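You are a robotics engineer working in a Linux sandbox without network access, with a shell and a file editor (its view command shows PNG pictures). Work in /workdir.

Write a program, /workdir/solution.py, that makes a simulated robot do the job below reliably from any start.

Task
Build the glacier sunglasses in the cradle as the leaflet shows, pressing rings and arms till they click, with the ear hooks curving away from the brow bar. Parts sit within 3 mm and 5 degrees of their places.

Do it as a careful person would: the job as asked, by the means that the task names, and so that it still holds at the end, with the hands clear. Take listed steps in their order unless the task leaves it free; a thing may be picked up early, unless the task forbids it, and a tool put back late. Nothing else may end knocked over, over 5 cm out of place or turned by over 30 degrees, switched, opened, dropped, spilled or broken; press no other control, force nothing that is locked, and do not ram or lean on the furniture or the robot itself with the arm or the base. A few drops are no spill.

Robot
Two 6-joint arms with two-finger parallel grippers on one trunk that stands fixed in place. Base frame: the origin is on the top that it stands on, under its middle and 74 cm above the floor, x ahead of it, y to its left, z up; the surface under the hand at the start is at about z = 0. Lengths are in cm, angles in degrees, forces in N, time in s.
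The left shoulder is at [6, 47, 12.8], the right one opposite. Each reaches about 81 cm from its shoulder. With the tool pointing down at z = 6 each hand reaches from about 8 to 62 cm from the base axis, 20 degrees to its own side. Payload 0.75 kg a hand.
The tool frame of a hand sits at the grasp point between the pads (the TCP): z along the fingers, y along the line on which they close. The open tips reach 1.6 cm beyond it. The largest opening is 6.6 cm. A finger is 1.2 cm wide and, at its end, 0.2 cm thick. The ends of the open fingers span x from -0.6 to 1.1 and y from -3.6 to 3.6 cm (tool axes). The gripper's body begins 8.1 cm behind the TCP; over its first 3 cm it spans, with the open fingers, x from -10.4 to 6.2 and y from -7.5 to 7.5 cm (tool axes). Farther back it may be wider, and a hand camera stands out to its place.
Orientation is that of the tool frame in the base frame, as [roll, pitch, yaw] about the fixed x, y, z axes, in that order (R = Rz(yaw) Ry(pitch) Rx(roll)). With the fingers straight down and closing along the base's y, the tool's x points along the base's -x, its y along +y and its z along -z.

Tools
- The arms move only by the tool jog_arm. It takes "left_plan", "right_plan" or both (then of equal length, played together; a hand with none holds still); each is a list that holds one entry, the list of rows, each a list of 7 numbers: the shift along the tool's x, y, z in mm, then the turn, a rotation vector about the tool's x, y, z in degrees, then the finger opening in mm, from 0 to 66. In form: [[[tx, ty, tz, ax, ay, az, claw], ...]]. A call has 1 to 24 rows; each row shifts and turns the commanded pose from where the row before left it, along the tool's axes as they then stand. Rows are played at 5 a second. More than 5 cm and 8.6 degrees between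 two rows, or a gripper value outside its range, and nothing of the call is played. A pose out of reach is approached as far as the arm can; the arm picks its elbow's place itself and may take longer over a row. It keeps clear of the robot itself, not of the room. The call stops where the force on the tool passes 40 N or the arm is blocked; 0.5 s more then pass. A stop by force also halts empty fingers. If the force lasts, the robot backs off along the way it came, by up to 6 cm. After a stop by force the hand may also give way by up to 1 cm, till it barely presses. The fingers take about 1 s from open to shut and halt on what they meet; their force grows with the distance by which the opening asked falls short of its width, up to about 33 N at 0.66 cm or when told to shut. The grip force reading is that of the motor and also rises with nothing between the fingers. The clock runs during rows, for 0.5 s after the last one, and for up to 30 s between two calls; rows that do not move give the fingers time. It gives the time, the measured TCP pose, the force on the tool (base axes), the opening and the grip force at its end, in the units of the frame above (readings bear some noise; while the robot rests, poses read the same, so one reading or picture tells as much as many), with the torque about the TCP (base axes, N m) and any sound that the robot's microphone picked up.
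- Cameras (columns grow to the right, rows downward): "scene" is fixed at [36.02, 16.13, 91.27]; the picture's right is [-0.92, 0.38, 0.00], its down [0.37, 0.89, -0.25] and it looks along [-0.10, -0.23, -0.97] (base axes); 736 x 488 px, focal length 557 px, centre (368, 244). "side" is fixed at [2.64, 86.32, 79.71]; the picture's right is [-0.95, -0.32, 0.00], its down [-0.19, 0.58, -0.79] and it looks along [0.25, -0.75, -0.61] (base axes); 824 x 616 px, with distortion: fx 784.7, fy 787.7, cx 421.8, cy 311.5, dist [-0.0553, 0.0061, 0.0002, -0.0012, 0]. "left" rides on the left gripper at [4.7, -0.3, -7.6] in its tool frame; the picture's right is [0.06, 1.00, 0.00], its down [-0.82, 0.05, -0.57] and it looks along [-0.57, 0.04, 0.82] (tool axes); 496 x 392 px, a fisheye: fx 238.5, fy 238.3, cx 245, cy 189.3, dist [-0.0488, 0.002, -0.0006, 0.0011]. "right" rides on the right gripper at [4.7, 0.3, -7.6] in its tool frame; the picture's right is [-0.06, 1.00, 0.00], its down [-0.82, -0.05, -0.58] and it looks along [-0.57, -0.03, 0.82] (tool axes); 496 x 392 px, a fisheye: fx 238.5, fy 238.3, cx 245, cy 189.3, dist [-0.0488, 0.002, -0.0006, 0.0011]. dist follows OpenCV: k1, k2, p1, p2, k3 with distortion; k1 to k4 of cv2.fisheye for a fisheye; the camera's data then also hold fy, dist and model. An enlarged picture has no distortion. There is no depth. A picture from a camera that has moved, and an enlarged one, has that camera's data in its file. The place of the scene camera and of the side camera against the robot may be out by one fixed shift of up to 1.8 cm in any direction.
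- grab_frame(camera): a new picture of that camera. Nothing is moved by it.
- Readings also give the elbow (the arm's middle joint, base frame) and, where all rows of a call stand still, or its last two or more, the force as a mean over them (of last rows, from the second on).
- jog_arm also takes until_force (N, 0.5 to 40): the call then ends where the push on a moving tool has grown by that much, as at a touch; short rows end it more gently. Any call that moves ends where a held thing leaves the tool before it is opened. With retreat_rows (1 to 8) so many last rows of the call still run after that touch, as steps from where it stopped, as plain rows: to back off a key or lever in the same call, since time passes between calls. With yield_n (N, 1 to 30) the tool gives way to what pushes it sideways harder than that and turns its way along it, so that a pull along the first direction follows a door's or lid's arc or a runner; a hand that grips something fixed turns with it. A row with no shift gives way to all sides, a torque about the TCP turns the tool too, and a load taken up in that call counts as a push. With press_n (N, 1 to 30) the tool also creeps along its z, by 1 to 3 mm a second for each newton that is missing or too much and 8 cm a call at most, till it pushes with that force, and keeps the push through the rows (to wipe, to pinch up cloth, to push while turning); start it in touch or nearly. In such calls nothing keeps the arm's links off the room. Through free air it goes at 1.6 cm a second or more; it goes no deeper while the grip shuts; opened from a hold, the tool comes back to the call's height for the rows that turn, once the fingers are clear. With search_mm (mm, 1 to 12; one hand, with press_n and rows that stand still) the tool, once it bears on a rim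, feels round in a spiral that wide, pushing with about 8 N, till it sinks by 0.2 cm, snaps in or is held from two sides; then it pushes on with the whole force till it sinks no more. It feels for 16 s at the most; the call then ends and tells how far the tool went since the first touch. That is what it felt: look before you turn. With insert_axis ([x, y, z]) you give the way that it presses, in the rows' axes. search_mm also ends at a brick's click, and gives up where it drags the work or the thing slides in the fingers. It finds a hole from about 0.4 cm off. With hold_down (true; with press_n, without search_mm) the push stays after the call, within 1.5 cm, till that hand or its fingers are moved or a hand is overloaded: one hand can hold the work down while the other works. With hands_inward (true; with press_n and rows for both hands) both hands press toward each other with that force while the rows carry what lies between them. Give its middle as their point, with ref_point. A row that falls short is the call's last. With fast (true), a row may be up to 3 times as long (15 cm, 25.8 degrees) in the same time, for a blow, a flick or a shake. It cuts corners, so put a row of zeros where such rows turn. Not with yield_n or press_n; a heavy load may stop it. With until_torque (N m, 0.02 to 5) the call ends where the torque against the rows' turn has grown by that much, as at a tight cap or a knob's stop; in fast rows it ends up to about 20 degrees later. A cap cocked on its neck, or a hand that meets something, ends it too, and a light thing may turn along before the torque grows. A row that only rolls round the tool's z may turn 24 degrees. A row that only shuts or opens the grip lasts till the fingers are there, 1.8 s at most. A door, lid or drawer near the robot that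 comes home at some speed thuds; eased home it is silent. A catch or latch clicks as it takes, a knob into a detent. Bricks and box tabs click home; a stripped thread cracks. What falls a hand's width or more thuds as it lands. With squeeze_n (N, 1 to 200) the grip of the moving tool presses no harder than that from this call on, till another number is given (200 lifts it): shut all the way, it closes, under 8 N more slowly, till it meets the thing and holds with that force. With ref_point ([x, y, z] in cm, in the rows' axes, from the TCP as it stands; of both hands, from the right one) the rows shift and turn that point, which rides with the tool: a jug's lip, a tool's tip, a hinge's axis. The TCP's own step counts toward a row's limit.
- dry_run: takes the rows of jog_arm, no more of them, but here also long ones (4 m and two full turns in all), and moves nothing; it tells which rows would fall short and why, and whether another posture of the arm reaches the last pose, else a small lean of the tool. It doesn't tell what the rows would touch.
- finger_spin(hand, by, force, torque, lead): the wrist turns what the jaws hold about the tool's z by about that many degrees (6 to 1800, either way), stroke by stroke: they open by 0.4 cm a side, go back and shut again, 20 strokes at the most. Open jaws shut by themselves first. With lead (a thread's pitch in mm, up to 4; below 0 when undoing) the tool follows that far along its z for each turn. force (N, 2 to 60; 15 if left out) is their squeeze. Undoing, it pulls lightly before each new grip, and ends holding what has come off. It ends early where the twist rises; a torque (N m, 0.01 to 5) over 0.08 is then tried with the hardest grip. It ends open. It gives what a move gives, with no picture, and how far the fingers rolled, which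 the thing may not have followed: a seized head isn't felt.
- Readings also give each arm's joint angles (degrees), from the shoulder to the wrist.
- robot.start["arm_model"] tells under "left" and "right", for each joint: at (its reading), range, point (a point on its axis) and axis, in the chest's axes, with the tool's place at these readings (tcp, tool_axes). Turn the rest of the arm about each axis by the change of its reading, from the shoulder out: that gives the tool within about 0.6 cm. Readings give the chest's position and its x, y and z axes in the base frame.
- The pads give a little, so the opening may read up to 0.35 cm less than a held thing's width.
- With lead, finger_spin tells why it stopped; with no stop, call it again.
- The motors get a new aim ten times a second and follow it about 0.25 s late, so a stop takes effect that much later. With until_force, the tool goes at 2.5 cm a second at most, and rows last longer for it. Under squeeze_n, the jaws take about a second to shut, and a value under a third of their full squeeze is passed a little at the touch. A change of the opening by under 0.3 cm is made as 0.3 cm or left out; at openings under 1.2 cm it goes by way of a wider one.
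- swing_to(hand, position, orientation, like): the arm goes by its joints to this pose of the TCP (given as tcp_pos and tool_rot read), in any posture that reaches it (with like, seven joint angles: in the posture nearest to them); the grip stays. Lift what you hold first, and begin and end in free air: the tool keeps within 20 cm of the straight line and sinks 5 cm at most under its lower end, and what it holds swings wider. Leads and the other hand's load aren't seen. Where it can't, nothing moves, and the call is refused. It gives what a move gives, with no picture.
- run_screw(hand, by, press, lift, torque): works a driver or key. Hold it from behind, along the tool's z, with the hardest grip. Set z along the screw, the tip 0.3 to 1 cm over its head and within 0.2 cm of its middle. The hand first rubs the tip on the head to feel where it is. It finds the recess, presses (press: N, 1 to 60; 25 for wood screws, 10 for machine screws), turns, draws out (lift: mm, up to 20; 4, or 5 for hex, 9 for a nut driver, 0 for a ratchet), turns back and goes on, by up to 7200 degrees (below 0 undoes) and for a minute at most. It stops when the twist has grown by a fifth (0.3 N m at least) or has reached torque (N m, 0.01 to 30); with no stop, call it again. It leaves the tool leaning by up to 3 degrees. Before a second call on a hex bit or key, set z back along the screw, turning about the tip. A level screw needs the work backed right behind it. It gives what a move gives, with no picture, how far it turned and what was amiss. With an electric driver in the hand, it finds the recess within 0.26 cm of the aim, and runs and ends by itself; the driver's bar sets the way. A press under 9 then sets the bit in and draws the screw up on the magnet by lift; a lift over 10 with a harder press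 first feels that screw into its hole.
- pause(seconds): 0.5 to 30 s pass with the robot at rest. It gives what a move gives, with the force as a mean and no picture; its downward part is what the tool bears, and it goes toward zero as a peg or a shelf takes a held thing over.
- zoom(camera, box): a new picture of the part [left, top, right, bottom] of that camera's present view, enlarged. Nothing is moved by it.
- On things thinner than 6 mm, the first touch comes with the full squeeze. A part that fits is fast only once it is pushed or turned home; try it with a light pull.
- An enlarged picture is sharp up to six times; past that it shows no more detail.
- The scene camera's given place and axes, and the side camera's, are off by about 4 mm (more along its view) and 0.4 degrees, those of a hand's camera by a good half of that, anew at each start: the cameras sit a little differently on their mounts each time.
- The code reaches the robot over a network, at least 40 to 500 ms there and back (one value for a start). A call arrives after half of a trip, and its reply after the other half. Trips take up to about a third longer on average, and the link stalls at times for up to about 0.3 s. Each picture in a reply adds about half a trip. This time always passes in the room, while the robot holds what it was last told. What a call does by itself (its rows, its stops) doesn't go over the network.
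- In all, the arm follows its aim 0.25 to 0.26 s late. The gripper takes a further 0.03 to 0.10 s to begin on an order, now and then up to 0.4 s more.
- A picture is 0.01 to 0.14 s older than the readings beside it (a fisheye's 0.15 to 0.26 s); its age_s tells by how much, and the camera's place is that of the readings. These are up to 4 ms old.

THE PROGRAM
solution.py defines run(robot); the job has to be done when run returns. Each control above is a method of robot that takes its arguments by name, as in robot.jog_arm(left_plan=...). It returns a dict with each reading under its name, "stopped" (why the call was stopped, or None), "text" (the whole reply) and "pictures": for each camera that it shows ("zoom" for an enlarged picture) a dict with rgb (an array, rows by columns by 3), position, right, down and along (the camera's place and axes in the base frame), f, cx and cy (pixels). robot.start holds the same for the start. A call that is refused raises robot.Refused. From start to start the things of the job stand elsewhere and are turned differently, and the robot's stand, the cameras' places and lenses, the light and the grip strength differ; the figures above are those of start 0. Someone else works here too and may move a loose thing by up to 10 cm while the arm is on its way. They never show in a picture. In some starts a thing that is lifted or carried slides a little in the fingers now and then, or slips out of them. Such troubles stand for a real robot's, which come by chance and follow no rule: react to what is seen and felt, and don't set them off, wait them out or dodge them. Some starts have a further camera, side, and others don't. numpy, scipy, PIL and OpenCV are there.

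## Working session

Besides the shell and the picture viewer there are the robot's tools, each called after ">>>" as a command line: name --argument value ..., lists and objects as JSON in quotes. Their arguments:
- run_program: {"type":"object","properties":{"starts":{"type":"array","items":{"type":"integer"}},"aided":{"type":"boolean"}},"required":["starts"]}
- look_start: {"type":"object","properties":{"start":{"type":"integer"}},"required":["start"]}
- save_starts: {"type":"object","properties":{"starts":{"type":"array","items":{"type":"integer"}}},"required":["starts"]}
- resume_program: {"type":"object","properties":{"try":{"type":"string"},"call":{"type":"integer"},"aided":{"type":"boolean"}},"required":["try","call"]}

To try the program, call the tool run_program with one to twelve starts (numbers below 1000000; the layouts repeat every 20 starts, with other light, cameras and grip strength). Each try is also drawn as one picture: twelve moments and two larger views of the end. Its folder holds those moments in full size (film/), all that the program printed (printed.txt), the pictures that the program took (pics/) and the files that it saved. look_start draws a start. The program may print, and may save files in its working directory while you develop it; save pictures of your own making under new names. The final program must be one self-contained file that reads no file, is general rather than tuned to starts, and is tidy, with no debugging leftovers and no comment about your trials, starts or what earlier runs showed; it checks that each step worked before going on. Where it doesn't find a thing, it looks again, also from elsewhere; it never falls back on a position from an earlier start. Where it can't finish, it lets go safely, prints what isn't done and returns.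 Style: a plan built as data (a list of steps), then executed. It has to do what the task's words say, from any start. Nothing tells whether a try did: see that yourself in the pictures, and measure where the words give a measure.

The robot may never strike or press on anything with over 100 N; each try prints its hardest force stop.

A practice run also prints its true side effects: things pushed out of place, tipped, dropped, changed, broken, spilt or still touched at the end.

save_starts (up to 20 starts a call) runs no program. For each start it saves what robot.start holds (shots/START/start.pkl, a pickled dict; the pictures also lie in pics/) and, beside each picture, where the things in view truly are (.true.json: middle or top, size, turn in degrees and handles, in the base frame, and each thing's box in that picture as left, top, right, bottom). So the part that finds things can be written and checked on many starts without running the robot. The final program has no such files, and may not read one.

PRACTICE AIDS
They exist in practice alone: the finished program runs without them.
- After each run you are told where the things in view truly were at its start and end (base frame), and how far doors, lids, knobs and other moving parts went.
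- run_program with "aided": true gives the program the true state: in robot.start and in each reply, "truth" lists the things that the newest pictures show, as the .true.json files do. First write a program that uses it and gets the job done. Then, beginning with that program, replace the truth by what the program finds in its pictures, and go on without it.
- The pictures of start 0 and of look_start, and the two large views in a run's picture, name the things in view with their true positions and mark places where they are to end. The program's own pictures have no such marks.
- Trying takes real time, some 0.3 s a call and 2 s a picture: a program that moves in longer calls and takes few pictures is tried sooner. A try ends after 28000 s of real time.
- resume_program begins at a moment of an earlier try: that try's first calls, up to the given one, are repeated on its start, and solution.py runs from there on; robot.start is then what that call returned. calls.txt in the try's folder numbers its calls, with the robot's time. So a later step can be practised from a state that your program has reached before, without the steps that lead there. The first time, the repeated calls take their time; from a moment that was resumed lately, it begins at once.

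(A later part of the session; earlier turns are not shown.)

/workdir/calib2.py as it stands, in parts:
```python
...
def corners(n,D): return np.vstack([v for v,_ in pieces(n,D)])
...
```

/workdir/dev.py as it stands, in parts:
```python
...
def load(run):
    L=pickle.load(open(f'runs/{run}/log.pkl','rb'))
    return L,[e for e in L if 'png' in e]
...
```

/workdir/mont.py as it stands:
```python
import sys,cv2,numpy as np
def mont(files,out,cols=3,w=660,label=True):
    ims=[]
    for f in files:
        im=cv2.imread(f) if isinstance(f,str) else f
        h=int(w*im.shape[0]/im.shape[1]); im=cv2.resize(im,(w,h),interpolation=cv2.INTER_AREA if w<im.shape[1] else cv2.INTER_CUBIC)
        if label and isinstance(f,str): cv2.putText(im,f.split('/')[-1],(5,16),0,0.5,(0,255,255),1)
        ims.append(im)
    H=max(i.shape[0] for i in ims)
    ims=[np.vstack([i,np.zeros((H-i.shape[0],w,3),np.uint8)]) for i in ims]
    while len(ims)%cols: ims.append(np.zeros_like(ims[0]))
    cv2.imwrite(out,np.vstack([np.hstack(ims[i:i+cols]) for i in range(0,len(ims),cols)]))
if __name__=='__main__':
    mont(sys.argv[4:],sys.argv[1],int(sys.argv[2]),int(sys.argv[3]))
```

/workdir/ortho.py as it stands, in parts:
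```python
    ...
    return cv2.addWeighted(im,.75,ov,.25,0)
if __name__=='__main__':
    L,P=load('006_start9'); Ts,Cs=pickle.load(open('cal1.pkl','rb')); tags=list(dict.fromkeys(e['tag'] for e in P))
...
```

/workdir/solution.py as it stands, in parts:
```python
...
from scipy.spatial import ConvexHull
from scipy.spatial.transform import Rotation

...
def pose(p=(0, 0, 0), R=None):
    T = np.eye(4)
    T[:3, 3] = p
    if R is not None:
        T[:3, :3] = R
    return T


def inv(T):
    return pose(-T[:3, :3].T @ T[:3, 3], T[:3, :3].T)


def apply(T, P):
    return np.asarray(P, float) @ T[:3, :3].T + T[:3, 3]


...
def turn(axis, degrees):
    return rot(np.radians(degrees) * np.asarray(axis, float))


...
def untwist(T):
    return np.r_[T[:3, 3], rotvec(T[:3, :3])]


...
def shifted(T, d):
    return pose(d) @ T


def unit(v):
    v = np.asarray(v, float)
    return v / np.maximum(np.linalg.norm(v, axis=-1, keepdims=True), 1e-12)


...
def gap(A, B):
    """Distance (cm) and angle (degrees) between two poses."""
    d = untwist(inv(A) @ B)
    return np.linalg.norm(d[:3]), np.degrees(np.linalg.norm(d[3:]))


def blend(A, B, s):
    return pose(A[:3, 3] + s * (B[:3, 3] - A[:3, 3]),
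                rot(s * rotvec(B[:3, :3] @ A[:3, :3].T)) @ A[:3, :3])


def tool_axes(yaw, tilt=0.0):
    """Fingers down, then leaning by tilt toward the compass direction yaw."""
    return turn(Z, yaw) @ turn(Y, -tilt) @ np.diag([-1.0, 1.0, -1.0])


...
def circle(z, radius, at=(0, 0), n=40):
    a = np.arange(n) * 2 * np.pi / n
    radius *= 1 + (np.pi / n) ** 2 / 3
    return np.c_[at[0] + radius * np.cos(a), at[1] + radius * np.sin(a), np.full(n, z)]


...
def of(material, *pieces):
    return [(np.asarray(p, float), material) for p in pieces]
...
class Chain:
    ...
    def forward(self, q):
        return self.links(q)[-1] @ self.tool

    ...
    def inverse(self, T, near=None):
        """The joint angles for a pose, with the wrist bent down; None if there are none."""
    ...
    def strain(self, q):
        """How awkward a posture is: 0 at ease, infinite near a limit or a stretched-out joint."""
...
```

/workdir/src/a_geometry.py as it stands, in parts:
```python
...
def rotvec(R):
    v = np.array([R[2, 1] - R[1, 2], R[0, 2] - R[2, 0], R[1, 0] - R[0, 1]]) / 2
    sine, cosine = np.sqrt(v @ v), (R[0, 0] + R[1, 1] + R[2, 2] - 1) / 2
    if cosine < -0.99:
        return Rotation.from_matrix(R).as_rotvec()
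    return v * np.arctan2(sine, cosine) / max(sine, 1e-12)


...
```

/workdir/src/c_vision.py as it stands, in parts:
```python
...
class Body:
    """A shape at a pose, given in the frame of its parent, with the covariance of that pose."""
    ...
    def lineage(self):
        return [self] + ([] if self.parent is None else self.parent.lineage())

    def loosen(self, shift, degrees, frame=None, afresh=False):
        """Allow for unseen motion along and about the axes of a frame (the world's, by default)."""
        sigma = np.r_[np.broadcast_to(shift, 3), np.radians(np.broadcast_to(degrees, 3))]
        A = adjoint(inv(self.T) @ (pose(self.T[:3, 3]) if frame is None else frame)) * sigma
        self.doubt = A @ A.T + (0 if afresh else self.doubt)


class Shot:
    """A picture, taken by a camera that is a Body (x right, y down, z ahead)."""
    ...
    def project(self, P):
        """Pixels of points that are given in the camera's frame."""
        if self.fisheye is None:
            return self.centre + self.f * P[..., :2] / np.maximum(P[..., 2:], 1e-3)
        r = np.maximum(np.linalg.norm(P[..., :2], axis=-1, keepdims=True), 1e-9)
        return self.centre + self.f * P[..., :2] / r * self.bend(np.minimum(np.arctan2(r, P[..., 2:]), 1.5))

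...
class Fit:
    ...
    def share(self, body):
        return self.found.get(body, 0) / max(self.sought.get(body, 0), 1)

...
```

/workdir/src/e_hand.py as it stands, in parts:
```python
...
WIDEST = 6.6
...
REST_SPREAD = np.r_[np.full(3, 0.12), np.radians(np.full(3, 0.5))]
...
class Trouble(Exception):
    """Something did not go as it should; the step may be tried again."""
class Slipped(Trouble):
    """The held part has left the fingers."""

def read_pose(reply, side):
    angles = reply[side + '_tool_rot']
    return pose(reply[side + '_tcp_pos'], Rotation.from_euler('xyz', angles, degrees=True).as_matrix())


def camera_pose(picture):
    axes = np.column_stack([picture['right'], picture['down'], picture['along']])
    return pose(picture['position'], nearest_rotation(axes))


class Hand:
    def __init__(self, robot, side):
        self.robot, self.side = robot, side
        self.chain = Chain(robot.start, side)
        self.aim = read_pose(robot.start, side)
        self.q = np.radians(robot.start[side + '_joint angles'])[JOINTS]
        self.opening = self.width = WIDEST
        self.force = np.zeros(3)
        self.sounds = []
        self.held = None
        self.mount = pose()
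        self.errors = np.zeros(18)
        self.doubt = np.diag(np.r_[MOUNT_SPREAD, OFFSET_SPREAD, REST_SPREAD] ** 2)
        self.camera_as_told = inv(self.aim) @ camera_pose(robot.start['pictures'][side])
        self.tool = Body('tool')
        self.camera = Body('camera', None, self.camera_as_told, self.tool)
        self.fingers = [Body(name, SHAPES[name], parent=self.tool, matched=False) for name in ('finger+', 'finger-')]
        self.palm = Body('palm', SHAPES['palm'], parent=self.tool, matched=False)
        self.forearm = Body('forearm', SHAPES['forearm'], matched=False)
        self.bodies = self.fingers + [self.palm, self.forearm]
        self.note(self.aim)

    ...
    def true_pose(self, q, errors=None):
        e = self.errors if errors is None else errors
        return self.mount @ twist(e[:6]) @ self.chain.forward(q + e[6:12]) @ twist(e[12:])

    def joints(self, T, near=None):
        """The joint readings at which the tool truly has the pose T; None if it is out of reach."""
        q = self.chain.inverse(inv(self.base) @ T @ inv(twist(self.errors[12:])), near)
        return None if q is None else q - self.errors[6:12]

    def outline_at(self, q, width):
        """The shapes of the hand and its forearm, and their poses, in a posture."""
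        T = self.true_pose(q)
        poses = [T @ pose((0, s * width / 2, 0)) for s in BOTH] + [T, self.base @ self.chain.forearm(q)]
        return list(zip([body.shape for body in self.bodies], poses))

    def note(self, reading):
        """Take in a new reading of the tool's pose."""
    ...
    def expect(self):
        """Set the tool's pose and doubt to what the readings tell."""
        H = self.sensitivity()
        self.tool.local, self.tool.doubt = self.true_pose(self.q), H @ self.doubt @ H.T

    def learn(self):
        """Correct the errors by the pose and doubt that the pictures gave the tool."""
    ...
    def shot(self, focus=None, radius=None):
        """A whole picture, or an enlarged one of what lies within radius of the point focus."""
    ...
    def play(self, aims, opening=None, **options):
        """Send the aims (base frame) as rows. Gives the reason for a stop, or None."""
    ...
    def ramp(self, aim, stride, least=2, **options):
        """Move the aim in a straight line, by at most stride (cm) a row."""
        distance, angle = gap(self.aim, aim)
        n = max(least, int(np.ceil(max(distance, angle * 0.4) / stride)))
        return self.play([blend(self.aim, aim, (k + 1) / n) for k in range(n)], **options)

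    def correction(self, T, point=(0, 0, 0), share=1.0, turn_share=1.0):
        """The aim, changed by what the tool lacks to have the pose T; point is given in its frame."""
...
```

View /workdir/pics/m1.png

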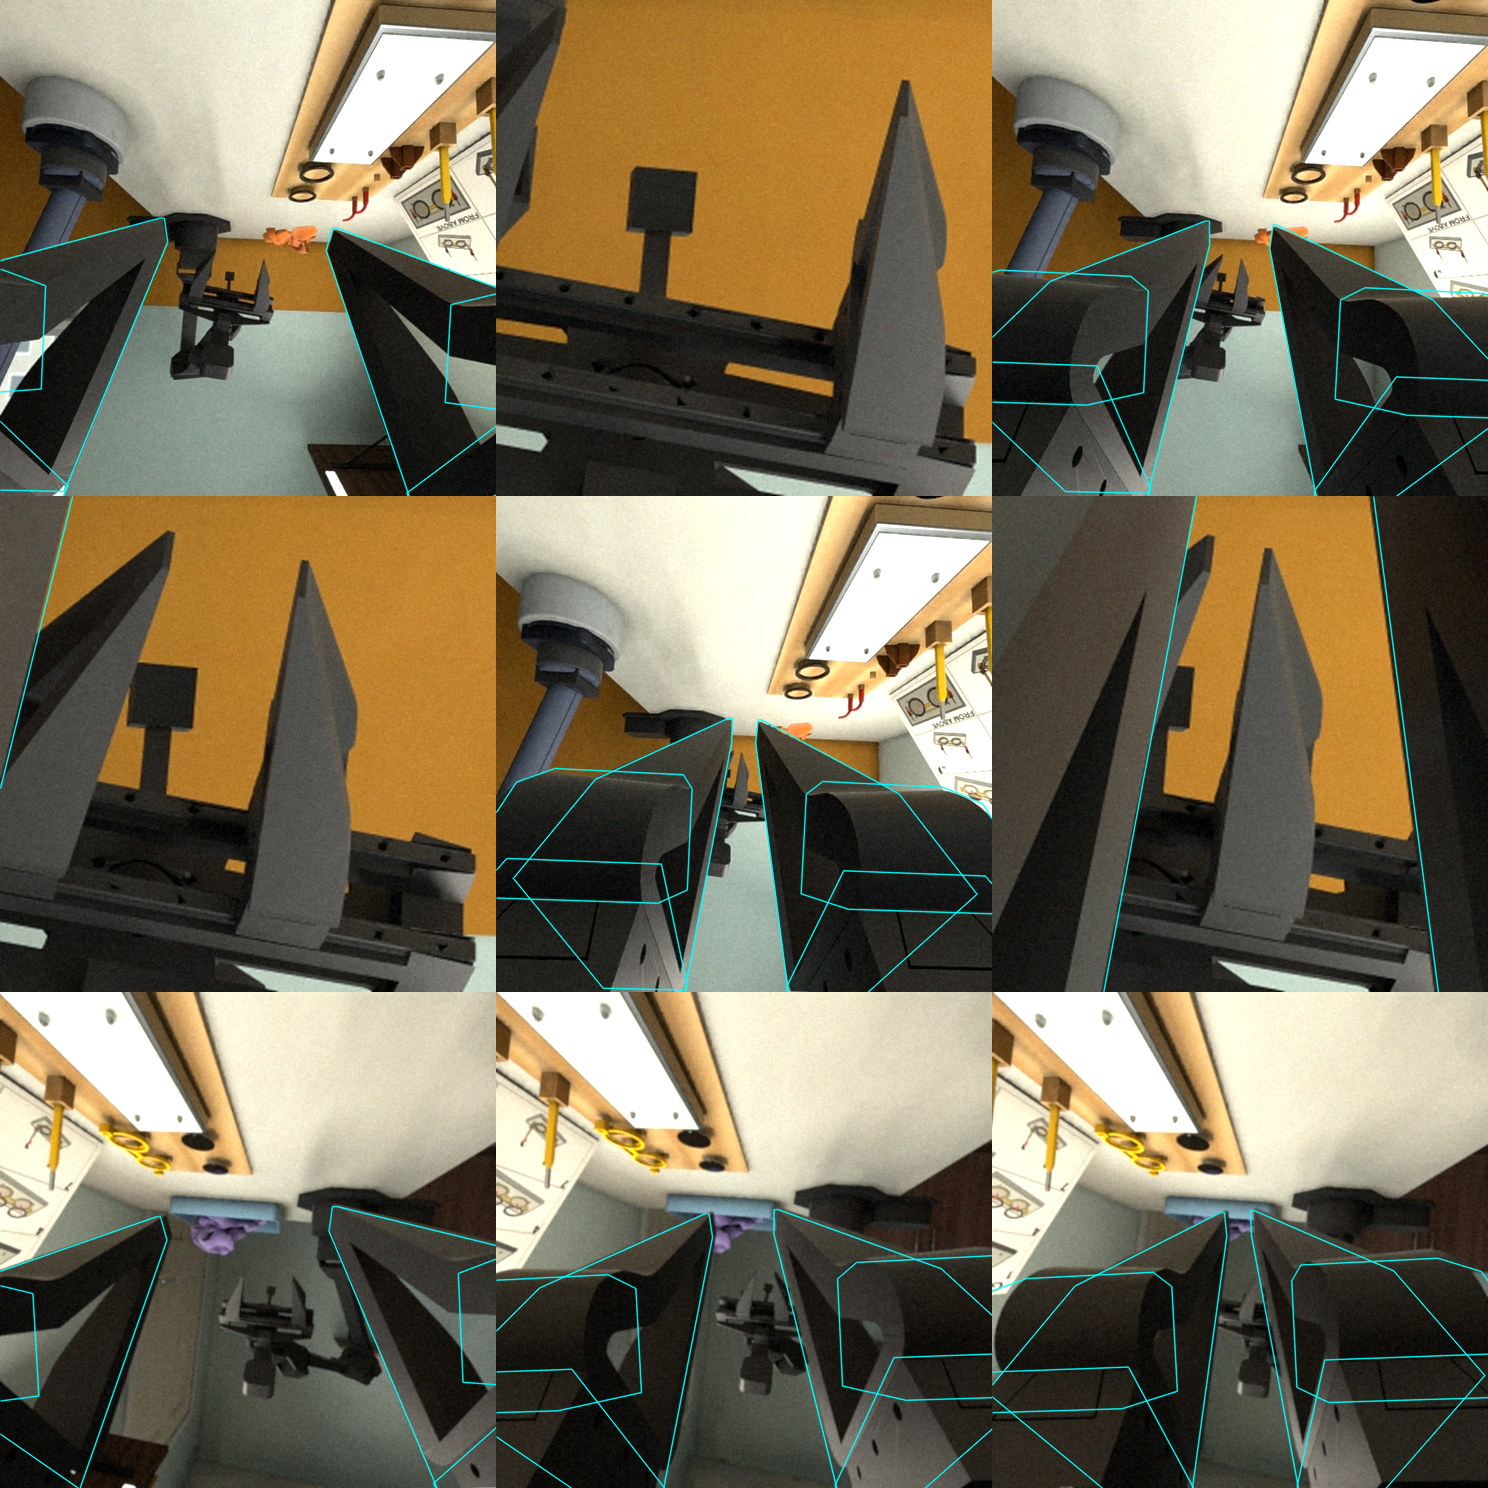

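```bash
cd /workdir && cat > t1.py <<'E'
from dev import *
class R: pass
out=[]
for st in range(20):
    r=R(); r.start=pickle.load(open(f'shots/{st}/start.pkl','rb')); row=[]
    for side in ('left','right'):
        h=Hand(r,side); h.width=r.start[side+'_grip_width']; h.note(h.aim)
        for f in h.fingers: f.matched=True
        h.camera.loosen(.25,.25); sh=Shot(r.start['pictures'][side],h.camera)
        F=fit([sh],h.bodies,[h.camera],spacing=5)
        d=h.camera.local[:3,3]-h.camera_as_told[:3,3]; a=np.degrees(rotvec(h.camera.local[:3,:3]@h.camera_as_told[:3,:3].T))
        row+=[*d*10,*a,F.share(h.fingers[0])]
    out.append(row)
out=np.array(out); print(out[:8].round(2)); print(out.mean(0).round(2)); print(out.std(0).round(2))
E
python t1.py
```

```text
[[-3.46 -0.3  -2.31  0.03 -0.35 -0.1   0.78 -4.09  3.2   3.16  0.   -0.21  0.06  0.85]
 [-0.85  0.6  -0.91 -0.11 -0.21  0.12  0.83 -0.1   1.97  1.09  0.05 -0.13  0.02  0.76]
 [-2.26 -1.37 -3.87  0.04 -0.33 -0.13  0.79 -1.99  1.02 -0.6  -0.04 -0.12  0.27  0.84]
 [-1.51 -1.69  1.28 -0.14 -0.26  0.28  0.81 -5.82 -3.32  4.39  0.06 -0.13  0.01  0.84]
 [-4.31 -0.    0.47 -0.04 -0.31  0.06  0.84 -3.94  0.64  1.96  0.1  -0.32  0.03  0.82]
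 [-0.62  2.82 -1.22  0.03 -0.18 -0.16  0.78 -0.66 -1.33 -0.01  0.03 -0.25  0.09  0.74]
 [-3.22  2.6  -1.26 -0.07 -0.24  0.    0.77  0.97  0.54 -1.51 -0.02 -0.12  0.06  0.84]
 [-2.93  1.64 -1.78 -0.03 -0.32 -0.15  0.82 -3.56 -0.42 -2.17 -0.11 -0.24  0.2   0.84]]
[-1.46  0.2  -1.19 -0.05 -0.23  0.    0.82 -2.05 -0.1   0.72 -0.01 -0.22  0.09  0.77]
[2.08 1.6  2.26 0.06 0.08 0.1  0.03 1.8  1.59 2.13 0.09 0.1  0.14 0.12]
```

```bash
cd /workdir && cat > src/f_scene.py <<'E'
# ---------------------------------------------------------------------------
# The scene: what stands where, kept up to date by looking
# ---------------------------------------------------------------------------

# Room (cm) that each piece of a hand keeps from things, beyond what a move asks for.
SLACK = {SHAPES['palm']: 0.6, SHAPES['forearm']: 1.5}
HANDS_APART = 2.0


def separation(a, A, b, B, within):
    """Distance between the shapes a and b at the poses A and B, at most within."""
    V = inv(B) @ A
    if (np.abs(apply(V, a.middle) - b.middle) > b.half + np.abs(V[:3, :3]) @ a.half + within).any():
        return within
    return min(b.distance(apply(V, a.points), within).min(), a.distance(apply(inv(V), b.points), within).min())


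class Scene:
    def __init__(self, robot):
        self.robot = robot
        self.hands = [Hand(robot, side) for side in ('left', 'right')]
        self.board = Body('board', SHAPES['board'])
        self.fixtures = [self.board] + [Body(name, SHAPES[name], matched=False) for name in ('table', 'leaflet')]
        self.parts = []

    def other(self, hand):
        return self.hands[1 - self.hands.index(hand)]

    def bodies(self):
        return self.fixtures + self.parts + [body for hand in self.hands for body in hand.bodies]

    def look(self, *views):
        """Take a picture for each view (hand, focus, radius) and fit hands and parts to them all."""
        return self.study([(hand, hand.shot(focus, radius)) for hand, focus, radius in views])

    def study(self, shots):
        hands = [hand for hand in self.hands if any(hand is h for h, _ in shots)]
        for part in self.parts:
            part.loosen(0.01, 0.15)
        kept = [(part.local, part.doubt) for part in self.parts]
        for widen in (1, 6):
            for hand in hands:
                hand.doubt[12:, 12:] += (widen - 1) * np.diag(REST_SPREAD ** 2) * 2
                hand.expect()
            result = fit([shot for _, shot in shots], self.bodies(), [hand.tool for hand in hands] + self.parts)
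            if sum(result.found.values()) >= max(30, 0.45 * sum(result.sought.values())):
                for hand in hands:
                    hand.learn()
                return result
            for part, (local, doubt) in zip(self.parts, kept):
                part.local, part.doubt = local, doubt
        for hand in hands:
            hand.expect()
        return Fit(result.sought, {}, result.detail)

    def clearance(self, outline, ignore=(), within=1.5):
        """Least room between the (shape, pose) pairs of an outline and the things of the scene."""
        least = within
        for body in self.fixtures + self.parts:
            if body not in ignore and all(other.name != 'tool' for other in body.lineage()):
                B = body.T
                for shape, T in outline:
                    slack = SLACK.get(shape, 0)
                    least = min(least, separation(shape, T, body.shape, B, within + slack) - slack)
        return least

    def room(self, hand, q, width=None, ignore=(), within=1.5, alone=False):
        """Least room around a hand and what it holds, in a posture."""
        outline = hand.outline_at(q, hand.width if width is None else width)
        if hand.held is not None:
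            outline.append((hand.held.shape, hand.true_pose(q) @ hand.held.local))
        least = self.clearance(outline, ignore, within)
        for body in [] if alone else self.other(hand).bodies:
            for shape, T in outline:
                least = min(least, separation(shape, T, body.shape, body.T, within + HANDS_APART) - HANDS_APART)
        return least
E
cat > src/g_motion.py <<'E'
# ---------------------------------------------------------------------------
# Moving: long ways through free air, and short ones with care
# ---------------------------------------------------------------------------

# How far (degrees) each joint's aim can lie below and above its reading in free air.
FREE_LAG = np.radians([[-0.4, -1.9, -1.0, -0.7, -1.0, -0.7], [0.4, 0.9, 1.0, 0.7, 1.0, 0.7]])
SAG = 0.5        # cm by which the aim is kept above a way, as the arm hangs below it
BERTH = 1.3      # cm of room kept on long ways


def check(hand, stopped):
    """Raise the trouble that a move's stop or the fingers' width tells of."""
    if hand.held is not None and hand.width < hand.held_width - 0.25:
        raise Slipped(f'the {hand.held.name} slipped out of the {hand.side} hand')
    if stopped:
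        raise Trouble(f'the {hand.side} hand was stopped: {stopped}')


def sweep(hand, a, b):
    """Postures from a to b, evenly in the joints and close enough together for rows."""
    coarse = [hand.true_pose(q) for q in np.linspace(a, b, 7)]
    distance, angle = np.max([gap(A, B) for A, B in zip(coarse, coarse[1:])], axis=0) * 6
    return list(np.linspace(a, b, 1 + max(1, int(np.ceil(max(distance / 2.2, angle / 7)))))[1:])


def raised(hand, q, height):
    """A posture with the tool at least at that height, straight above if it can be reached."""
    T = hand.true_pose(q)
    rise = height - T[2, 3]
    inward = unit((apply(hand.base, hand.chain.points[1]) - T[:3, 3]) * (1, 1, 0))
    for pull in (0, 0.4, 0.8, 1.4) if rise > 0.5 else ():
        above = hand.joints(shifted(T, rise * (Z + pull * inward)), q)
        if np.isfinite(hand.chain.strain(above)):
            return above
    return q


def find_way(scene, hand, goal):
    """Legs (lists of postures) that lead to the goal without touching anything; None if none do."""
    ends = [(hand.true_pose(q)[:3, 3], scene.room(hand, q) - 0.1) for q in (hand.q, goal)]

    def free(q):
        at = hand.true_pose(q)[:3, 3]
        return scene.room(hand, q) >= min(BERTH, *[room + 0.2 * np.linalg.norm(at - end) for end, room in ends])

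    top = max(end[2] for end, _ in ends)
    for height in (0, top, top + 3, top + 6, top + 10, top + 15, top + 21):
        stops = [hand.q, raised(hand, hand.q, height), raised(hand, goal, height), goal]
        legs = [sweep(hand, a, b) for a, b in zip(stops, stops[1:]) if a is not b]
        if all(free(q) for leg in legs for q in leg):
            return legs
    return None


def travel(scene, hand, T):
    goal = hand.joints(T)
    legs = None if goal is None else find_way(scene, hand, goal)
    if legs is None:
        raise Trouble(f'there is no free way for the {hand.side} hand')
    for leg in legs:
        aims = [shifted(hand.chain.forward(q), SAG * Z) for q in leg]
        if np.any(np.array(gap(hand.aim, aims[0])) > (4.5, 8.2)):
            aims.insert(0, blend(hand.aim, aims[0], 0.5))
        check(hand, hand.play(aims + aims[-1:]))
        aimed = hand.chain.inverse(hand.aim, hand.q)
        if aimed is not None:
            hand.aim = hand.chain.forward(hand.q + np.clip(aimed - hand.q, *FREE_LAG))


def lack(hand, T, point=(0, 0, 0)):
    """What a point of the tool lacks to be where it is at the pose T: sideways, upward, and the angle."""
    miss = apply(T, point) - apply(hand.tool.T, point)
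    return np.hypot(*miss[:2]), miss[2], gap(hand.tool.T, T)[1]


def glide(hand, T, within=0.1, height=0.1, point=(0, 0, 0), tries=8):
    """Bring the tool to the pose T by slow moves, each corrected by the readings; True once there."""
    for attempt in range(tries):
        aside, up, angle = lack(hand, T, point)
        if aside < within and abs(up) < height and angle < 1.0:
            return True
        aim = hand.correction(T, point, share=1.0 if attempt < 2 else 0.8, turn_share=float(angle > 0.5))
        lead = aim[2, 3] - hand.chain.forward(hand.q)[2, 3] - up
        if abs(up) > height:
            aim[2, 3] += max(0, 0.4 - lead) if up > 0 else min(0, 0.1 - lead)
        if not -1.5 < lead < 2.5:
            return False
        check(hand, hand.ramp(aim, np.clip(gap(hand.aim, aim)[0] / 10, 0.1, 0.7)))
    aside, up, _ = lack(hand, T, point)
    return aside < within and abs(up) < height


def set_opening(hand, opening, **options):
    hand.play([hand.aim] * 2, opening, **options)
E
cat > src/h_grasps.py <<'E'
# ---------------------------------------------------------------------------
# Grasps, and routes by which a part gets to its place
# ---------------------------------------------------------------------------

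BACK_OFF = 3.5    # cm from which a grasp is approached, and to which the hand withdraws
SPARE = 1.2       # cm by which the fingers open wider than a part


@dataclass(eq=False)
class Grasp:
    """The tool's pose in a part's frame, and the part's width between the pads."""
    pose: np.ndarray
    width: float
    cost: float

    @property
    def opening(self):
        return min(WIDEST, max(self.width + SPARE, 1.8))


def pinches(at, width, bite, yaws, leans, cost=0.0):
    """Grasps whose pads meet the point at, bite (cm) from their ends, closing across each yaw."""
    return [Grasp(pose(at, tool_axes(yaw, lean)) @ pose((-0.07, 0, bite - FINGERTIP)), width,
                  cost + (lean / 45) ** 2 + (lean < 0)) for yaw in yaws for lean in leans]


ACROSS_X, ACROSS_Y, ALL_ROUND = (90, -90), (0, 180), range(0, 360, 20)
LEANS = (0, 15, 28, 40, 52, -20, -40)
GRASPS = {
    'frame': [g for s in BOTH for g in pinches((0, s * RIM_Y, 0.35), 5.5, 0.33, ACROSS_X, (0, 12, 24, -12))],
    'lens': pinches((0, 0, 0.1), 4.5, 0.25, ALL_ROUND, (0, 12, 24)),
    'ring': pinches((0, 0, 0.42), 5.28, 0.3, ALL_ROUND, (0, 12, 24)),
    'arm': pinches((0, 0, 4.2), 0.39, 0.8, ACROSS_Y, LEANS) + pinches((0, 0, 4.2), 0.89, 0.8, ACROSS_X, LEANS, 0.5),
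    'shield': (pinches((0, 0, 2.2), 0.9, 0.7, ACROSS_Y, LEANS)
               + pinches((0, 0, 0.8), 4.3, 0.3, ACROSS_X, LEANS, 1.0)),
    'hook': (pinches((0, 0, 1.4), 0.65, 0.6, ACROSS_Y, LEANS)
             + pinches((0, 0, 1.3), 0.86, 0.5, ACROSS_X, (40, 52, -40), 0.3)),
}
# Turns about its upright axis that leave a part as it was.
SAME = {'frame': (0,), 'lens': ALL_ROUND, 'ring': ALL_ROUND, 'arm': (0, 180), 'shield': (0, 180), 'hook': (0,)}


def backed(T, distance=BACK_OFF):
    return T @ pose((0, 0, -distance))


class Planner:
    """Costs of holding one part at some poses, by either hand and with any grasp."""

    def __init__(self, scene, part):
        self.scene, self.part, self.known = scene, part, {}

    def cost(self, hand, grasp, P, rise):
        """Cost of the grasp with the part at P, from where it has to move rise (cm) along its axis."""
        T = P @ grasp.pose
        key = hand.side, rise, grasp.width, (T.round(2) + 0.0).tobytes()
        if key not in self.known:
            self.known[key] = self.judge(hand, grasp, T, rise)
        return self.known[key]

    def judge(self, hand, grasp, T, rise):
        if T[2, 2] > -0.45:
            return np.inf
        postures = [hand.joints(T)]
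        for other in (backed(T), shifted(T, rise * Z)):
            if np.isinf(hand.chain.strain(postures[-1])):
                return np.inf
            postures.append(hand.joints(other, postures[0]))
        cost = max(map(hand.chain.strain, postures))
        for q, least in zip(postures, (-0.03, 0.3, 0.0)):
            if np.isinf(cost):
                break
            outline = hand.outline_at(q, grasp.opening)
            room = self.scene.clearance(outline, [self.part], 0.8)
            cost += np.inf if room < least else 0.8 - room
        return cost

    def best(self, P, rise, targets, target_rise):
        """The cheapest (cost, hand, grasp, target) that takes the part from P to one of the targets."""
        best = (np.inf, None, None, None)
        for grasp in sorted(GRASPS[self.part.name], key=lambda g: g.cost):
            for hand in self.scene.hands:
                if grasp.cost < best[0]:
                    first = grasp.cost + self.cost(hand, grasp, P, rise)
                    for target in targets:
                        if first < best[0]:
                            total = first + self.cost(hand, grasp, target, target_rise)
                            best = min(best, (total, hand, grasp, target), key=lambda b: b[0])
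        return best
E
python - <<'E'
s=open('/workdir/src/e_hand.py').read()
s=s.replace("        self.held = None\n","        self.held, self.held_width = None, 0.0\n")
open('/workdir/src/e_hand.py','w').write(s)
E
cat > build.py <<'E'
"""build.py [exp.py ...]  -> solution.py = src + dev tail"""
import sys,glob
parts=[open(f).read().rstrip('\n') for f in sorted(glob.glob('/workdir/src/[a-z]_*.py'))]
parts+=[open(f).read() for f in sys.argv[1:]]
open('/workdir/solution.py','w').write('\n\n\n'.join(parts).rstrip('\n')+'\n')
E
cat > tail_dev.py <<'E'
# ---- development harness (never part of the final program) ----
import pickle,os,io,time,traceback
np.set_printoptions(precision=2,suppress=True,linewidth=160)
class Recorder:
    def __init__(s,robot): s.r=robot; s.start=robot.start; s.Refused=robot.Refused; s.n=0; s.t=robot.start.get('t',0); s.f=open('replies.pkl','wb'); pickle.dump(robot.start,s.f)
    def __getattr__(s,name):
        def call(**kw):
            r=getattr(s.r,name)(**kw); s.n+=1; s.t=r.get('t',s.t); s.last=r
            slim=dict(r,pictures={k:{a:b for a,b in p.items() if a!='rgb'} for k,p in r.get('pictures',{}).items()})
            pickle.dump((name,kw,slim),s.f); s.f.flush(); return r
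        return call
class Saver(pickle.Pickler):
    def persistent_id(s,o):
        if isinstance(o,Shape): return ('shape',[k for k,v in SHAPES.items() if v is o][0])
        if type(o).__name__ in('Recorder','Replay'): return ('robot',)
        if isinstance(o,type) and globals().get(o.__name__) is o and o.__name__ in MINE: return ('class',o.__name__)
        if callable(o) and getattr(o,'__globals__',None) is globals(): return ('class',o.__name__)
MINE=('Body','Hand','Scene','Chain','Grasp','Step','Job','Seat','Shot')
def dump_state(o,path):
    with open(path,'wb') as f: Saver(f).dump(o)
def load_state(path,robot):
    u=type('U',(pickle.Unpickler,),dict(persistent_load=lambda s,i:SHAPES[i[1]] if i[0]=='shape' else robot if i[0]=='robot' else globals()[i[1]]))
    return u(open(path,'rb')).load()
def overlay(shot,F=None,k=1,bodies=None):
    im=np.ascontiguousarray(shot.rgb[:,:,::-1]).astype(np.uint8)
    im=cv2.resize(im,None,fx=k,fy=k,interpolation=cv2.INTER_CUBIC) if k!=1 else im
    pt=lambda a:(int(((a[0]+.5)*k-.5)*16),int(((a[1]+.5)*k-.5)*16))
    if F:
        for s,b,sm,uv,miss,floor in F.detail:
            if s is shot:
                for a,m,fl in zip(uv,miss,floor):
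                    cv2.circle(im,pt(a),20,(0,255,0) if abs(m)<2.5*fl else (255,0,255) if abs(m)<500 else (0,0,255),-1,cv2.LINE_AA,4)
    for b in bodies or []:
        V=inv(shot.camera.T)@b.T; e=b.shape.outline(inv(V)[:3,3])
        for i,j,_ in e:
            Q=apply(V,np.linspace(b.shape.corners[i],b.shape.corners[j],8))
            if (Q[:,2]>.3).all(): cv2.polylines(im,[np.clip([pt(a) for a in shot.project(Q)],-1e6,1e6).astype(np.int32)],False,(255,255,0),1,cv2.LINE_AA,4)
    return im
def tw(T):
    d=untwist(T); return '[%.2f %.2f %.2f | %.1f %.1f %.1f]'%(*d[:3],*np.degrees(d[3:]))
LOG=[None]
def say(*a):
    if LOG[0] is None: LOG[0]=open('dev.txt','w')
    print(*a,file=LOG[0],flush=True)
_study=Scene.study
def study(self,shots):
    before=[h.tool.T for h,_ in shots]; t=time.process_time(); F=_study(self,shots); n=self.robot.n
    os.makedirs('fits',exist_ok=True)
    for k,(h,s) in enumerate(shots): cv2.imwrite(f'fits/{n:04d}_{k}.jpg',overlay(s,F),[1,88])
    seen={id(h):(h,b) for (h,_),b in zip(shots,before)}
    say(f'  look@{n} t={self.robot.t:.0f} {time.process_time()-t:.1f}s',*[h.side[0]+tw(inv(b)@h.tool.T) for h,b in seen.values()],' '.join(f'{b.name[:2]}{F.found.get(b,0)}/{k}' for b,k in F.sought.items() if k>9))
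    return F
Scene.study=study
E
cat > exp1.py <<'E'
def aided_scene(robot):
    sc=Scene(robot); tr=robot.start['truth']; c=[t for t in tr if t['name']=='frame cradle'][0]['centre']; o=np.array([c[0],c[1],0])
    for h in sc.hands: h.mount=pose(-o); h.doubt[:6,:6]*=0.01; h.note(h.aim)
    for t in tr:
        k={'glacier frame':'frame','dark lens':'lens','lens ring':'ring','temple arm':'arm','side shield':'shield','ear hook':'hook'}.get(t['name'])
        if k:
            R=turn(Z,t['yaw']+90); b=Body(k,SHAPES[k],pose(np.array(t['centre'])-o-R@SHAPES[k].middle,R)); b.loosen((.08,.08,.06),1.2); sc.parts.append(b)
    return sc
def calibrate(sc,hand):
    shots=[]; bodies=[]
    for w in (WIDEST,1.6):
        set_opening(hand,w); hand.play([hand.aim])
        for focus,r in ((apply(hand.tool.T,(0,0,0)),5),):
            sh=hand.shot(focus,r)
        B=[Body(f.name,f.shape,f.local,hand.tool) for f in hand.fingers]
        hand.camera.loosen(*((.25,.25) if w==WIDEST else (.03,.03)))
        F=fit([sh],B,[hand.camera],spacing=5); say('cal',hand.side,tw(inv(hand.camera_as_told)@hand.camera.local),[F.share(b) for b in B])
    set_opening(hand,WIDEST)
HOME={'left':pose((-6,24,20),tool_axes(-35,10)),'right':pose((-6,-24,20),tool_axes(35,10))}
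def peek(sc,hand,part,r=None): return sc.look((hand,None,0),(hand,part.middle,r or np.linalg.norm(part.shape.half)+1))
def pick(sc,hand,part,g,lift,squeeze=15):
    set_opening(hand,g.opening)
    travel(sc,hand,backed(part.T@g.pose)); part.loosen(.05,1); peek(sc,hand,part); say('part',part.name,tw(part.T))
    glide(hand,backed(part.T@g.pose,1.4),.15,.2); peek(sc,hand,part); say('part',part.name,tw(part.T))
    ok=glide(hand,part.T@g.pose,.07,.06); say('at grasp',ok,tw(inv(part.T@g.pose)@hand.tool.T))
    set_opening(hand,0,squeeze_n=squeeze); say('width',hand.width,sc.robot.last[hand.side+'_grip_force'],tw(inv(part.T@g.pose)@hand.tool.T))
    part.put(part.T,hand.tool); hand.held,hand.held_width=part,hand.width
    part.loosen(.1,2.5,pose(apply(hand.tool.T,(0,0,1.2))),afresh=True)
    glide(hand,shifted(hand.tool.T,lift*Z),.3,.3); peek(sc,hand,part); say('in hand',hand.width,tw(inv(g.pose)@inv(part.local)))
def show(sc,hand,part,name):
    """hold the part up for the other camera"""
    o=sc.other(hand); s=1 if hand.side=='left' else -1; back=hand.tool.T
    travel(sc,o,pose((-8,-s*8,18),tool_axes(s*80,45)))
    for yaw,tilt in ((-s*80,50),(-s*30,45)):
        travel(sc,hand,pose((-7,s*3,23),tool_axes(yaw,tilt)))
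        sc.look((hand,None,0),(o,None,0)); part.loosen(.1,1)
        sc.look((hand,part.middle,3),(o,apply(part.T,(0,0,.5)),1),(o,part.middle,np.linalg.norm(part.shape.half)+1))
        say('shown',tw(part.local))
    travel(sc,o,HOME[o.side])
def run(robot):
    robot=Recorder(robot); sc=aided_scene(robot); L,Rr=sc.hands
    try:
        for h in sc.hands:
            h.doubt[12:,12:]*=4; sc.study([(h,Shot(robot.start['pictures'][h.side],h.camera))])
        for h in sc.hands:
            travel(sc,h,HOME[h.side]); calibrate(sc,h); sc.look((h,None,0))
        frame=[p for p in sc.parts if p.name=='frame'][0]
        def seat(part,P,rise,mouth,drop):
            cost,hand,g,P=Planner(sc,part).best(part.T,3,[P@pose(R=turn(Z,a)) for a in SAME[part.name]],3); say('plan',part.name,cost,hand.side,tw(g.pose))
            pick(sc,hand,part,g,3)
            aim=lambda h:shifted(P,h*Z)@inv(part.local)
            travel(sc,hand,aim(mouth+2.5)); part.loosen(.05,1); peek(sc,hand,part)
            pt=part.local[:3,3]
            glide(hand,aim(mouth+.6),.08,.15,pt); peek(sc,hand,part); say('hover',tw(inv(P)@part.T))
            ok=glide(hand,aim(drop),.04,.08,pt,12); peek(sc,hand,part); say('low',ok,tw(inv(P)@part.T),hand.force)
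            set_opening(hand,g.width+.7); hand.held=None; part.put(P); part.loosen(.1,2,afresh=True)
            glide(hand,backed(hand.tool.T,2.5),.3,.3); peek(sc,hand,part); say('placed',tw(inv(P)@part.T),hand.sounds)
            return hand
        seat(frame,pose((0,0,MAT_TOP)),3,.6,.05); dump_state(sc,f'state_{robot.n}.pkl')
        lenses=sorted([p for p in sc.parts if p.name=='lens'],key=lambda p:p.T[1,3])
        for p,s in zip(lenses,(-1,1)): seat(p,frame.T@pose((0,s*RIM_Y,LIP_TOP)),3,.6,.6)
        travel(sc,L,HOME['left']); dump_state(sc,f'state_{robot.n}.pkl')
        rings=sorted([p for p in sc.parts if p.name=='ring'],key=lambda p:-p.T[1,3])
        for p,s in zip(rings,(1,-1)): seat(p,frame.T@pose((0,s*RIM_Y,.4)),3,.4,.2)
        dump_state(sc,f'state_{robot.n}.pkl')
    except Exception: say(traceback.format_exc())
E
python build.py tail_dev.py exp1.py && python -c "
import pickle; s=pickle.load(open('shots/10/start.pkl','rb')); print(s.keys()); import json; print(json.load(open('shots/10/pics/000_left.true.json')))" | cut -c1-900
```

```text
dict_keys(['stopped', 'text', 't', 'left_tcp_pos', 'left_tool_rot', 'left_ft_force', 'left_moment', 'left_grip_width', 'left_grip_force', 'left_joint angles', 'left_elbow', 'right_tcp_pos', 'right_tool_rot', 'right_ft_force', 'right_moment', 'right_grip_width', 'right_grip_force', 'right_joint angles', 'right_elbow', 'chest position', 'chest axes', 'pictures', 'arm_model'])
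{'time_s': 0.0, 'things': [{'name': 'glacier frame', 'centre': [41.5, 16.2, 2.1], 'size': [15.1, 5.5, 1.2], 'yaw': -90.0, 'tilt': 0, 'foot_top_z': [1.5, 2.7], 'box': [210, 133, 317, 177]}, {'name': 'dark lens', 'centre': [31.0, 21.2, 1.9], 'size': [4.6, 4.6, 0.2], 'yaw': -90.0, 'tilt': 0, 'foot_top_z': [1.8, 2.0], 'box': [300, 65, 340, 105]}, {'name': 'side shield', 'centre': [39.4, -11.1, 2.1], 'size': [0.9, 4.5, 3.0], 'yaw': 178.0, 'tilt': 0, 'foot_top_z': [0.6, 3.6], 'box': [76, 125, 101, 142]}, {'name': 'ear hook', 'centre': [41.1, -20.3, 3.7], 'size': [0.7, 2.7, 4.5], 'yaw': -90.0, 'tilt': 2, 'foot_top_z': [1.4, 6.0], 'box': [35, 143, 56, 158]}, {'name': 'dark lens', 'centre': [31.0, 12.2, 1.9], 'size': [4.6, 4.6, 0.2], 'yaw': -90.0, 'tilt': 0, 'foot_top_z': [1.8, 2.0], 'box': [226, 56, 267, 92]}, {'name': 'side shield', 'centre': [44.8, -16.8, 2.1], 'size': [0.9, 4.5, 3.0], 'yaw': 
```

```bash
cd /workdir && cat > fake.py <<'E'
"""kinematics-only stand-in for the robot; vision is stubbed"""
import sys,os,pickle,json,numpy as np,time
def setup(G,st):
    class Fake:
        Refused=Exception
        def __init__(s):
            s.start=pickle.load(open(f'/workdir/shots/{st}/start.pkl','rb')); s.t=0
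            tr=[]
            for c in ('left','right','scene','side'):
                f=f'/workdir/shots/{st}/pics/000_{c}.true.json'
                if os.path.exists(f): tr+=[t for t in json.load(open(f))['things'] if not any(t['name']==u['name'] and t['centre']==u['centre'] for u in tr)]
            s.start['truth']=tr; s.T={h:G['read_pose'](s.start,h) for h in('left','right')}; s.w={h:6.6 for h in s.T}
            s.cam={h:G['inv'](s.T[h])@G['camera_pose'](s.start['pictures'][h]) for h in s.T}; s.pics=0
        def reply(s):
            r=dict(stopped=None,text='click',t=s.t,pictures={})
            for h,T in s.T.items():
                r.update({h+'_tcp_pos':T[:3,3].tolist(),h+'_tool_rot':G['Rotation'].from_matrix(T[:3,:3]).as_euler('xyz',degrees=True).tolist(),h+'_grip_width':s.w[h],h+'_ft_force':[0,0,0],h+'_grip_force':0})
            return r
        def jog_arm(s,**kw):
            for h in s.T:
                for row in kw.get(h+'_plan',[[]])[0]:
                    assert np.linalg.norm(row[:3])<=50 and np.linalg.norm(row[3:6])<=8.6,row
                    s.T[h]=s.T[h]@G['twist'](np.r_[np.array(row[:3])/10,np.radians(row[3:6])]); s.w[h]=row[6]/10; s.t+=.2
            s.t+=.7; return s.reply()
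        def pause(s,seconds): s.t+=seconds; return s.reply()
        def pic(s,h):
            C=s.T[h]@s.cam[h]; s.pics+=1; return dict(s.start['pictures'][h],position=C[:3,3],right=C[:3,0],down=C[:3,1],along=C[:3,2])
        def grab_frame(s,camera): return dict(s.reply(),pictures={camera:s.pic(camera)})
        def zoom(s,camera,box): return dict(pictures={'zoom':s.pic(camera)})
    def fit(shots,bodies,free,**kw): return G['Fit']({b:100 for b in bodies if b.matched},{b:100 for b in bodies if b.matched},[])
    G['fit']=fit
    return Fake()
if __name__=='__main__':
    G={'__name__':'sol'}; import types; m=types.ModuleType('sol'); sys.modules['sol']=m; G=m.__dict__
    exec(compile(open('/workdir/solution.py').read(),'/workdir/solution.py','exec'),G)
    os.makedirs('/tmp/fake',exist_ok=True); os.chdir('/tmp/fake'); r=setup(G,int(sys.argv[1])); t=time.time(); G['run'](r); print('sim t',r.t,'pics',r.pics,'cpu',time.time()-t)
E
python fake.py 10; grep -v look@ /tmp/fake/dev.txt | tail -30
```

```text
sim t 182.79999999999856 pics 76 cpu 3.478652000427246
hover [0.00 -0.00 1.20 | 0.0 -0.0 0.0]
low True [0.00 -0.00 0.60 | 0.0 0.0 0.0] [0 0 0]
placed [0.00 0.00 0.00 | 0.0 0.0 0.0] ['click', 'click', 'click', 'click', 'click', 'click', 'click', 'click', 'click', 'click', 'click', 'click', 'click', 'click', 'click', 'click', 'click', 'click', 'click', 'click', 'click', 'click', 'click', 'click', 'click', 'click', 'click', 'click', 'click', 'click', 'click', 'click', 'click', 'click']
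plan lens 0.7500000615488673 left [0.05 -0.04 1.45 | 61.6 169.1 0.0]
part lens [-2.00 21.50 1.80 | 0.0 0.0 0.0]
part lens [-2.00 21.50 1.80 | 0.0 0.0 0.0]
at grasp True [-0.00 -0.00 0.00 | -0.0 0.0 0.0]
width 0.0 0 [-0.00 -0.00 0.00 | -0.0 0.0 0.0]
in hand 0.0 [-0.00 -0.00 0.00 | -0.0 0.0 0.0]
hover [0.00 -0.00 1.20 | 0.0 0.0 0.0]
low True [0.00 -0.00 0.60 | 0.0 0.0 0.0] [0 0 0]
placed [0.00 0.00 0.00 | 0.0 0.0 0.0] ['click', 'click', 'click', 'click', 'click', 'click', 'click', 'click', 'click', 'click', 'click', 'click', 'click', 'click', 'click', 'click', 'click', 'click', 'click', 'click', 'click', 'click', 'click', 'click', 'click', 'click', 'click', 'click', 'click', 'click', 'click', 'click', 'click', 'click', 'click', 'click', 'click', 'click', 'click', 'click', 'click', 'click', 'click', 'click', 'click', 'click', 'click']
plan ring 0.42382593445084715 right [0.05 0.04 1.72 | 61.6 -169.1 -0.0]
part ring [-2.00 -13.50 1.65 | 0.0 0.0 0.0]
part ring [-2.00 -13.50 1.65 | 0.0 0.0 0.0]
at grasp True [0.00 -0.00 0.00 | -0.0 0.0 -0.0]
width 0.0 0 [0.00 -0.00 0.00 | -0.0 0.0 -0.0]
in hand 0.0 [0.00 -0.00 0.00 | -0.0 0.0 -0.0]
hover [-0.00 -0.00 1.00 | -0.0 0.0 -0.0]
low True [0.00 0.00 0.20 | -0.0 0.0 -0.0] [0 0 0]
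placed [0.00 0.00 0.00 | 0.0 0.0 0.0] ['click', 'click', 'click', 'click', 'click', 'click', 'click', 'click', 'click', 'click', 'click', 'click', 'click', 'click', 'click', 'click', 'click', 'click', 'click']
plan ring 0.3169808566865644 right [0.05 0.04 1.72 | 61.6 -169.1 -0.0]
part ring [-2.00 -22.50 1.65 | 0.0 0.0 0.0]
part ring [-2.00 -22.50 1.65 | 0.0 0.0 0.0]
at grasp True [-0.00 0.00 0.00 | 0.0 0.0 0.0]
width 0.0 0 [-0.00 0.00 0.00 | 0.0 0.0 0.0]
in hand 0.0 [-0.00 0.00 0.00 | 0.0 0.0 0.0]
hover [0.00 0.00 1.00 | -0.0 0.0 -0.0]
low True [0.00 0.00 0.20 | -0.0 0.0 0.0] [0 0 0]
placed [0.00 0.00 0.00 | 0.0 0.0 0.0] ['click', 'click', 'click', 'click', 'click', 'click', 'click', 'click', 'click', 'click', 'click', 'click', 'click', 'click', 'click', 'click', 'click', 'click', 'click', 'click', 'click', 'click', 'click', 'click', 'click', 'click', 'click', 'click', 'click', 'click', 'click', 'click']
```

>>> run_program --starts '[10,13]' --aided true

```text
start 10: the program ran to its end; ended at 362 s after 257 calls; force stops 0; side effects: none; picture: runs/008_start10/film.png
truly, at the start (base frame, cm): glacier frame middle [41.5, 16.2, 2.1], turned -90.0 degrees; dark lens middle [31.0, 21.2, 1.9], turned -90.0 degrees; side shield middle [39.4, -11.1, 2.1], turned 178.0 degrees; ear hook middle [41.1, -20.3, 3.7], turned -90.0 degrees; dark lens middle [31.0, 12.2, 1.9], turned -90.0 degrees; side shield middle [44.8, -16.8, 2.1], turned -12.0 degrees; ear hook middle [41.1, -24.8, 3.7], turned -90.0 degrees; lens ring middle [31.0, -13.8, 1.9], turned -90.0 degrees; temple arm middle [42.7, 2.8, 6.4], turned -90.0 degrees; lens ring middle [31.0, -22.8, 1.9], turned -90.0 degrees; temple arm middle [42.7, -3.2, 6.4], turned -90.0 degrees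; frame cradle middle [33.0, -0.3, 1.9], turned -90.0 degrees; small parts board middle [35.5, -0.3, 1.7], turned -90.0 degrees; glacier sunglasses leaflet middle [59.0, 4.5, 13.3], turned -89.0 degrees
truly, at the end (base frame, cm): glacier frame middle [32.7, -0.3, 3.2], turned -91.0 degrees; dark lens middle [32.8, 3.3, 2.9], turned -148.0 degrees; side shield middle [39.2, -11.2, 2.1], turned 178.0 degrees; ear hook middle [40.9, -20.4, 3.7], turned -90.0 degrees; dark lens middle [32.6, -3.9, 3.1], turned -112.0 degrees; side shield middle [44.6, -16.9, 2.1], turned -13.0 degrees; ear hook middle [40.9, -24.9, 3.7], turned -90.0 degrees; lens ring middle [32.7, 3.5, 3.5], turned -52.0 degrees; temple arm middle [42.6, 2.6, 6.4], turned -90.0 degrees; lens ring middle [32.8, -3.6, 3.6], turned -11.0 degrees; temple arm middle [42.5, -3.6, 6.4], turned -90.0 degrees; frame cradle middle [32.8, -0.4, 1.9], turned -90.0 degrees; small parts board middle [35.3, -0.4, 1.7], turned -90.0 degrees; glacier sunglasses leaflet middle [59.0, 4.5, 13.3], turned -89.0 degrees; purple t-shirt middle [38.2, 58.3, 4.8], its own corners (two of the hem, then the upper outer ends) [[37.4, 67.7, 0.8], [40.1, 57.3, 0.6], [25.3, 66.4, 1.6], [44.2, 65.3, 0.5]], the middle of its top edge [35.0, 47.3, 0.9], 12% lying open; laundry tray middle [36.0, 57.5, 2.5], turned -180.0 degrees

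start 13: the program ran to its end; ended at 131 s after 87 calls; force stops 0; side effects: none; picture: runs/008_start13/film.png
truly, at the start (base frame, cm): glacier frame middle [39.6, 19.1, 2.0], turned -162.0 degrees; dark lens middle [31.0, 21.2, 1.9], turned -90.0 degrees; side shield middle [42.9, -8.6, 2.1], turned -99.0 degrees; ear hook middle [41.1, -20.3, 3.7], turned -90.0 degrees; dark lens middle [31.0, 12.2, 1.9], turned -90.0 degrees; side shield middle [47.5, -15.6, 0.5], turned -97.0 degrees; ear hook middle [41.1, -24.8, 3.7], turned -90.0 degrees; lens ring middle [31.0, -13.8, 1.9], turned -90.0 degrees; temple arm middle [42.7, 2.8, 6.4], turned -90.0 degrees; lens ring middle [31.0, -22.8, 1.9], turned -90.0 degrees; temple arm middle [42.7, -3.2, 6.4], turned -90.0 degrees; frame cradle middle [33.0, -0.3, 1.9], turned -90.0 degrees; small parts board middle [35.5, -0.3, 1.7], turned -90.0 degrees; glacier sunglasses leaflet middle [59.5, 1.1, 13.3], turned -88.0 degrees
truly, at the end (base frame, cm): glacier frame middle [31.5, 0.0, 3.5], turned -72.0 degrees; dark lens middle [30.9, 21.4, 1.9], turned -90.0 degrees; side shield middle [42.9, -8.3, 2.1], turned -99.0 degrees; ear hook middle [41.2, -20.0, 3.7], turned -90.0 degrees; dark lens middle [35.4, 3.8, 3.1], turned -116.0 degrees; side shield middle [47.5, -15.6, 0.5], turned -97.0 degrees; ear hook middle [41.2, -24.5, 3.7], turned -90.0 degrees; lens ring middle [31.0, -13.6, 1.9], turned -90.0 degrees; temple arm middle [42.7, 3.1, 6.4], turned -90.0 degrees; lens ring middle [31.1, -22.6, 1.9], turned -90.0 degrees; temple arm middle [42.7, -2.9, 6.4], turned -90.0 degrees; frame cradle middle [33.0, 0.0, 1.9], turned -90.0 degrees; small parts board middle [35.5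, 0.0, 1.7], turned -90.0 degrees; glacier sunglasses leaflet middle [59.5, 1.1, 13.3], turned -88.0 degrees; orange cloth middle [35.7, -57.7, 2.0], its own corners [[30.0, -52.7, 0.1], [26.6, -59.2, 0.8], [45.3, -60.8, 0.1], [40.5, -48.5, 0.1]], 23% lying open
```

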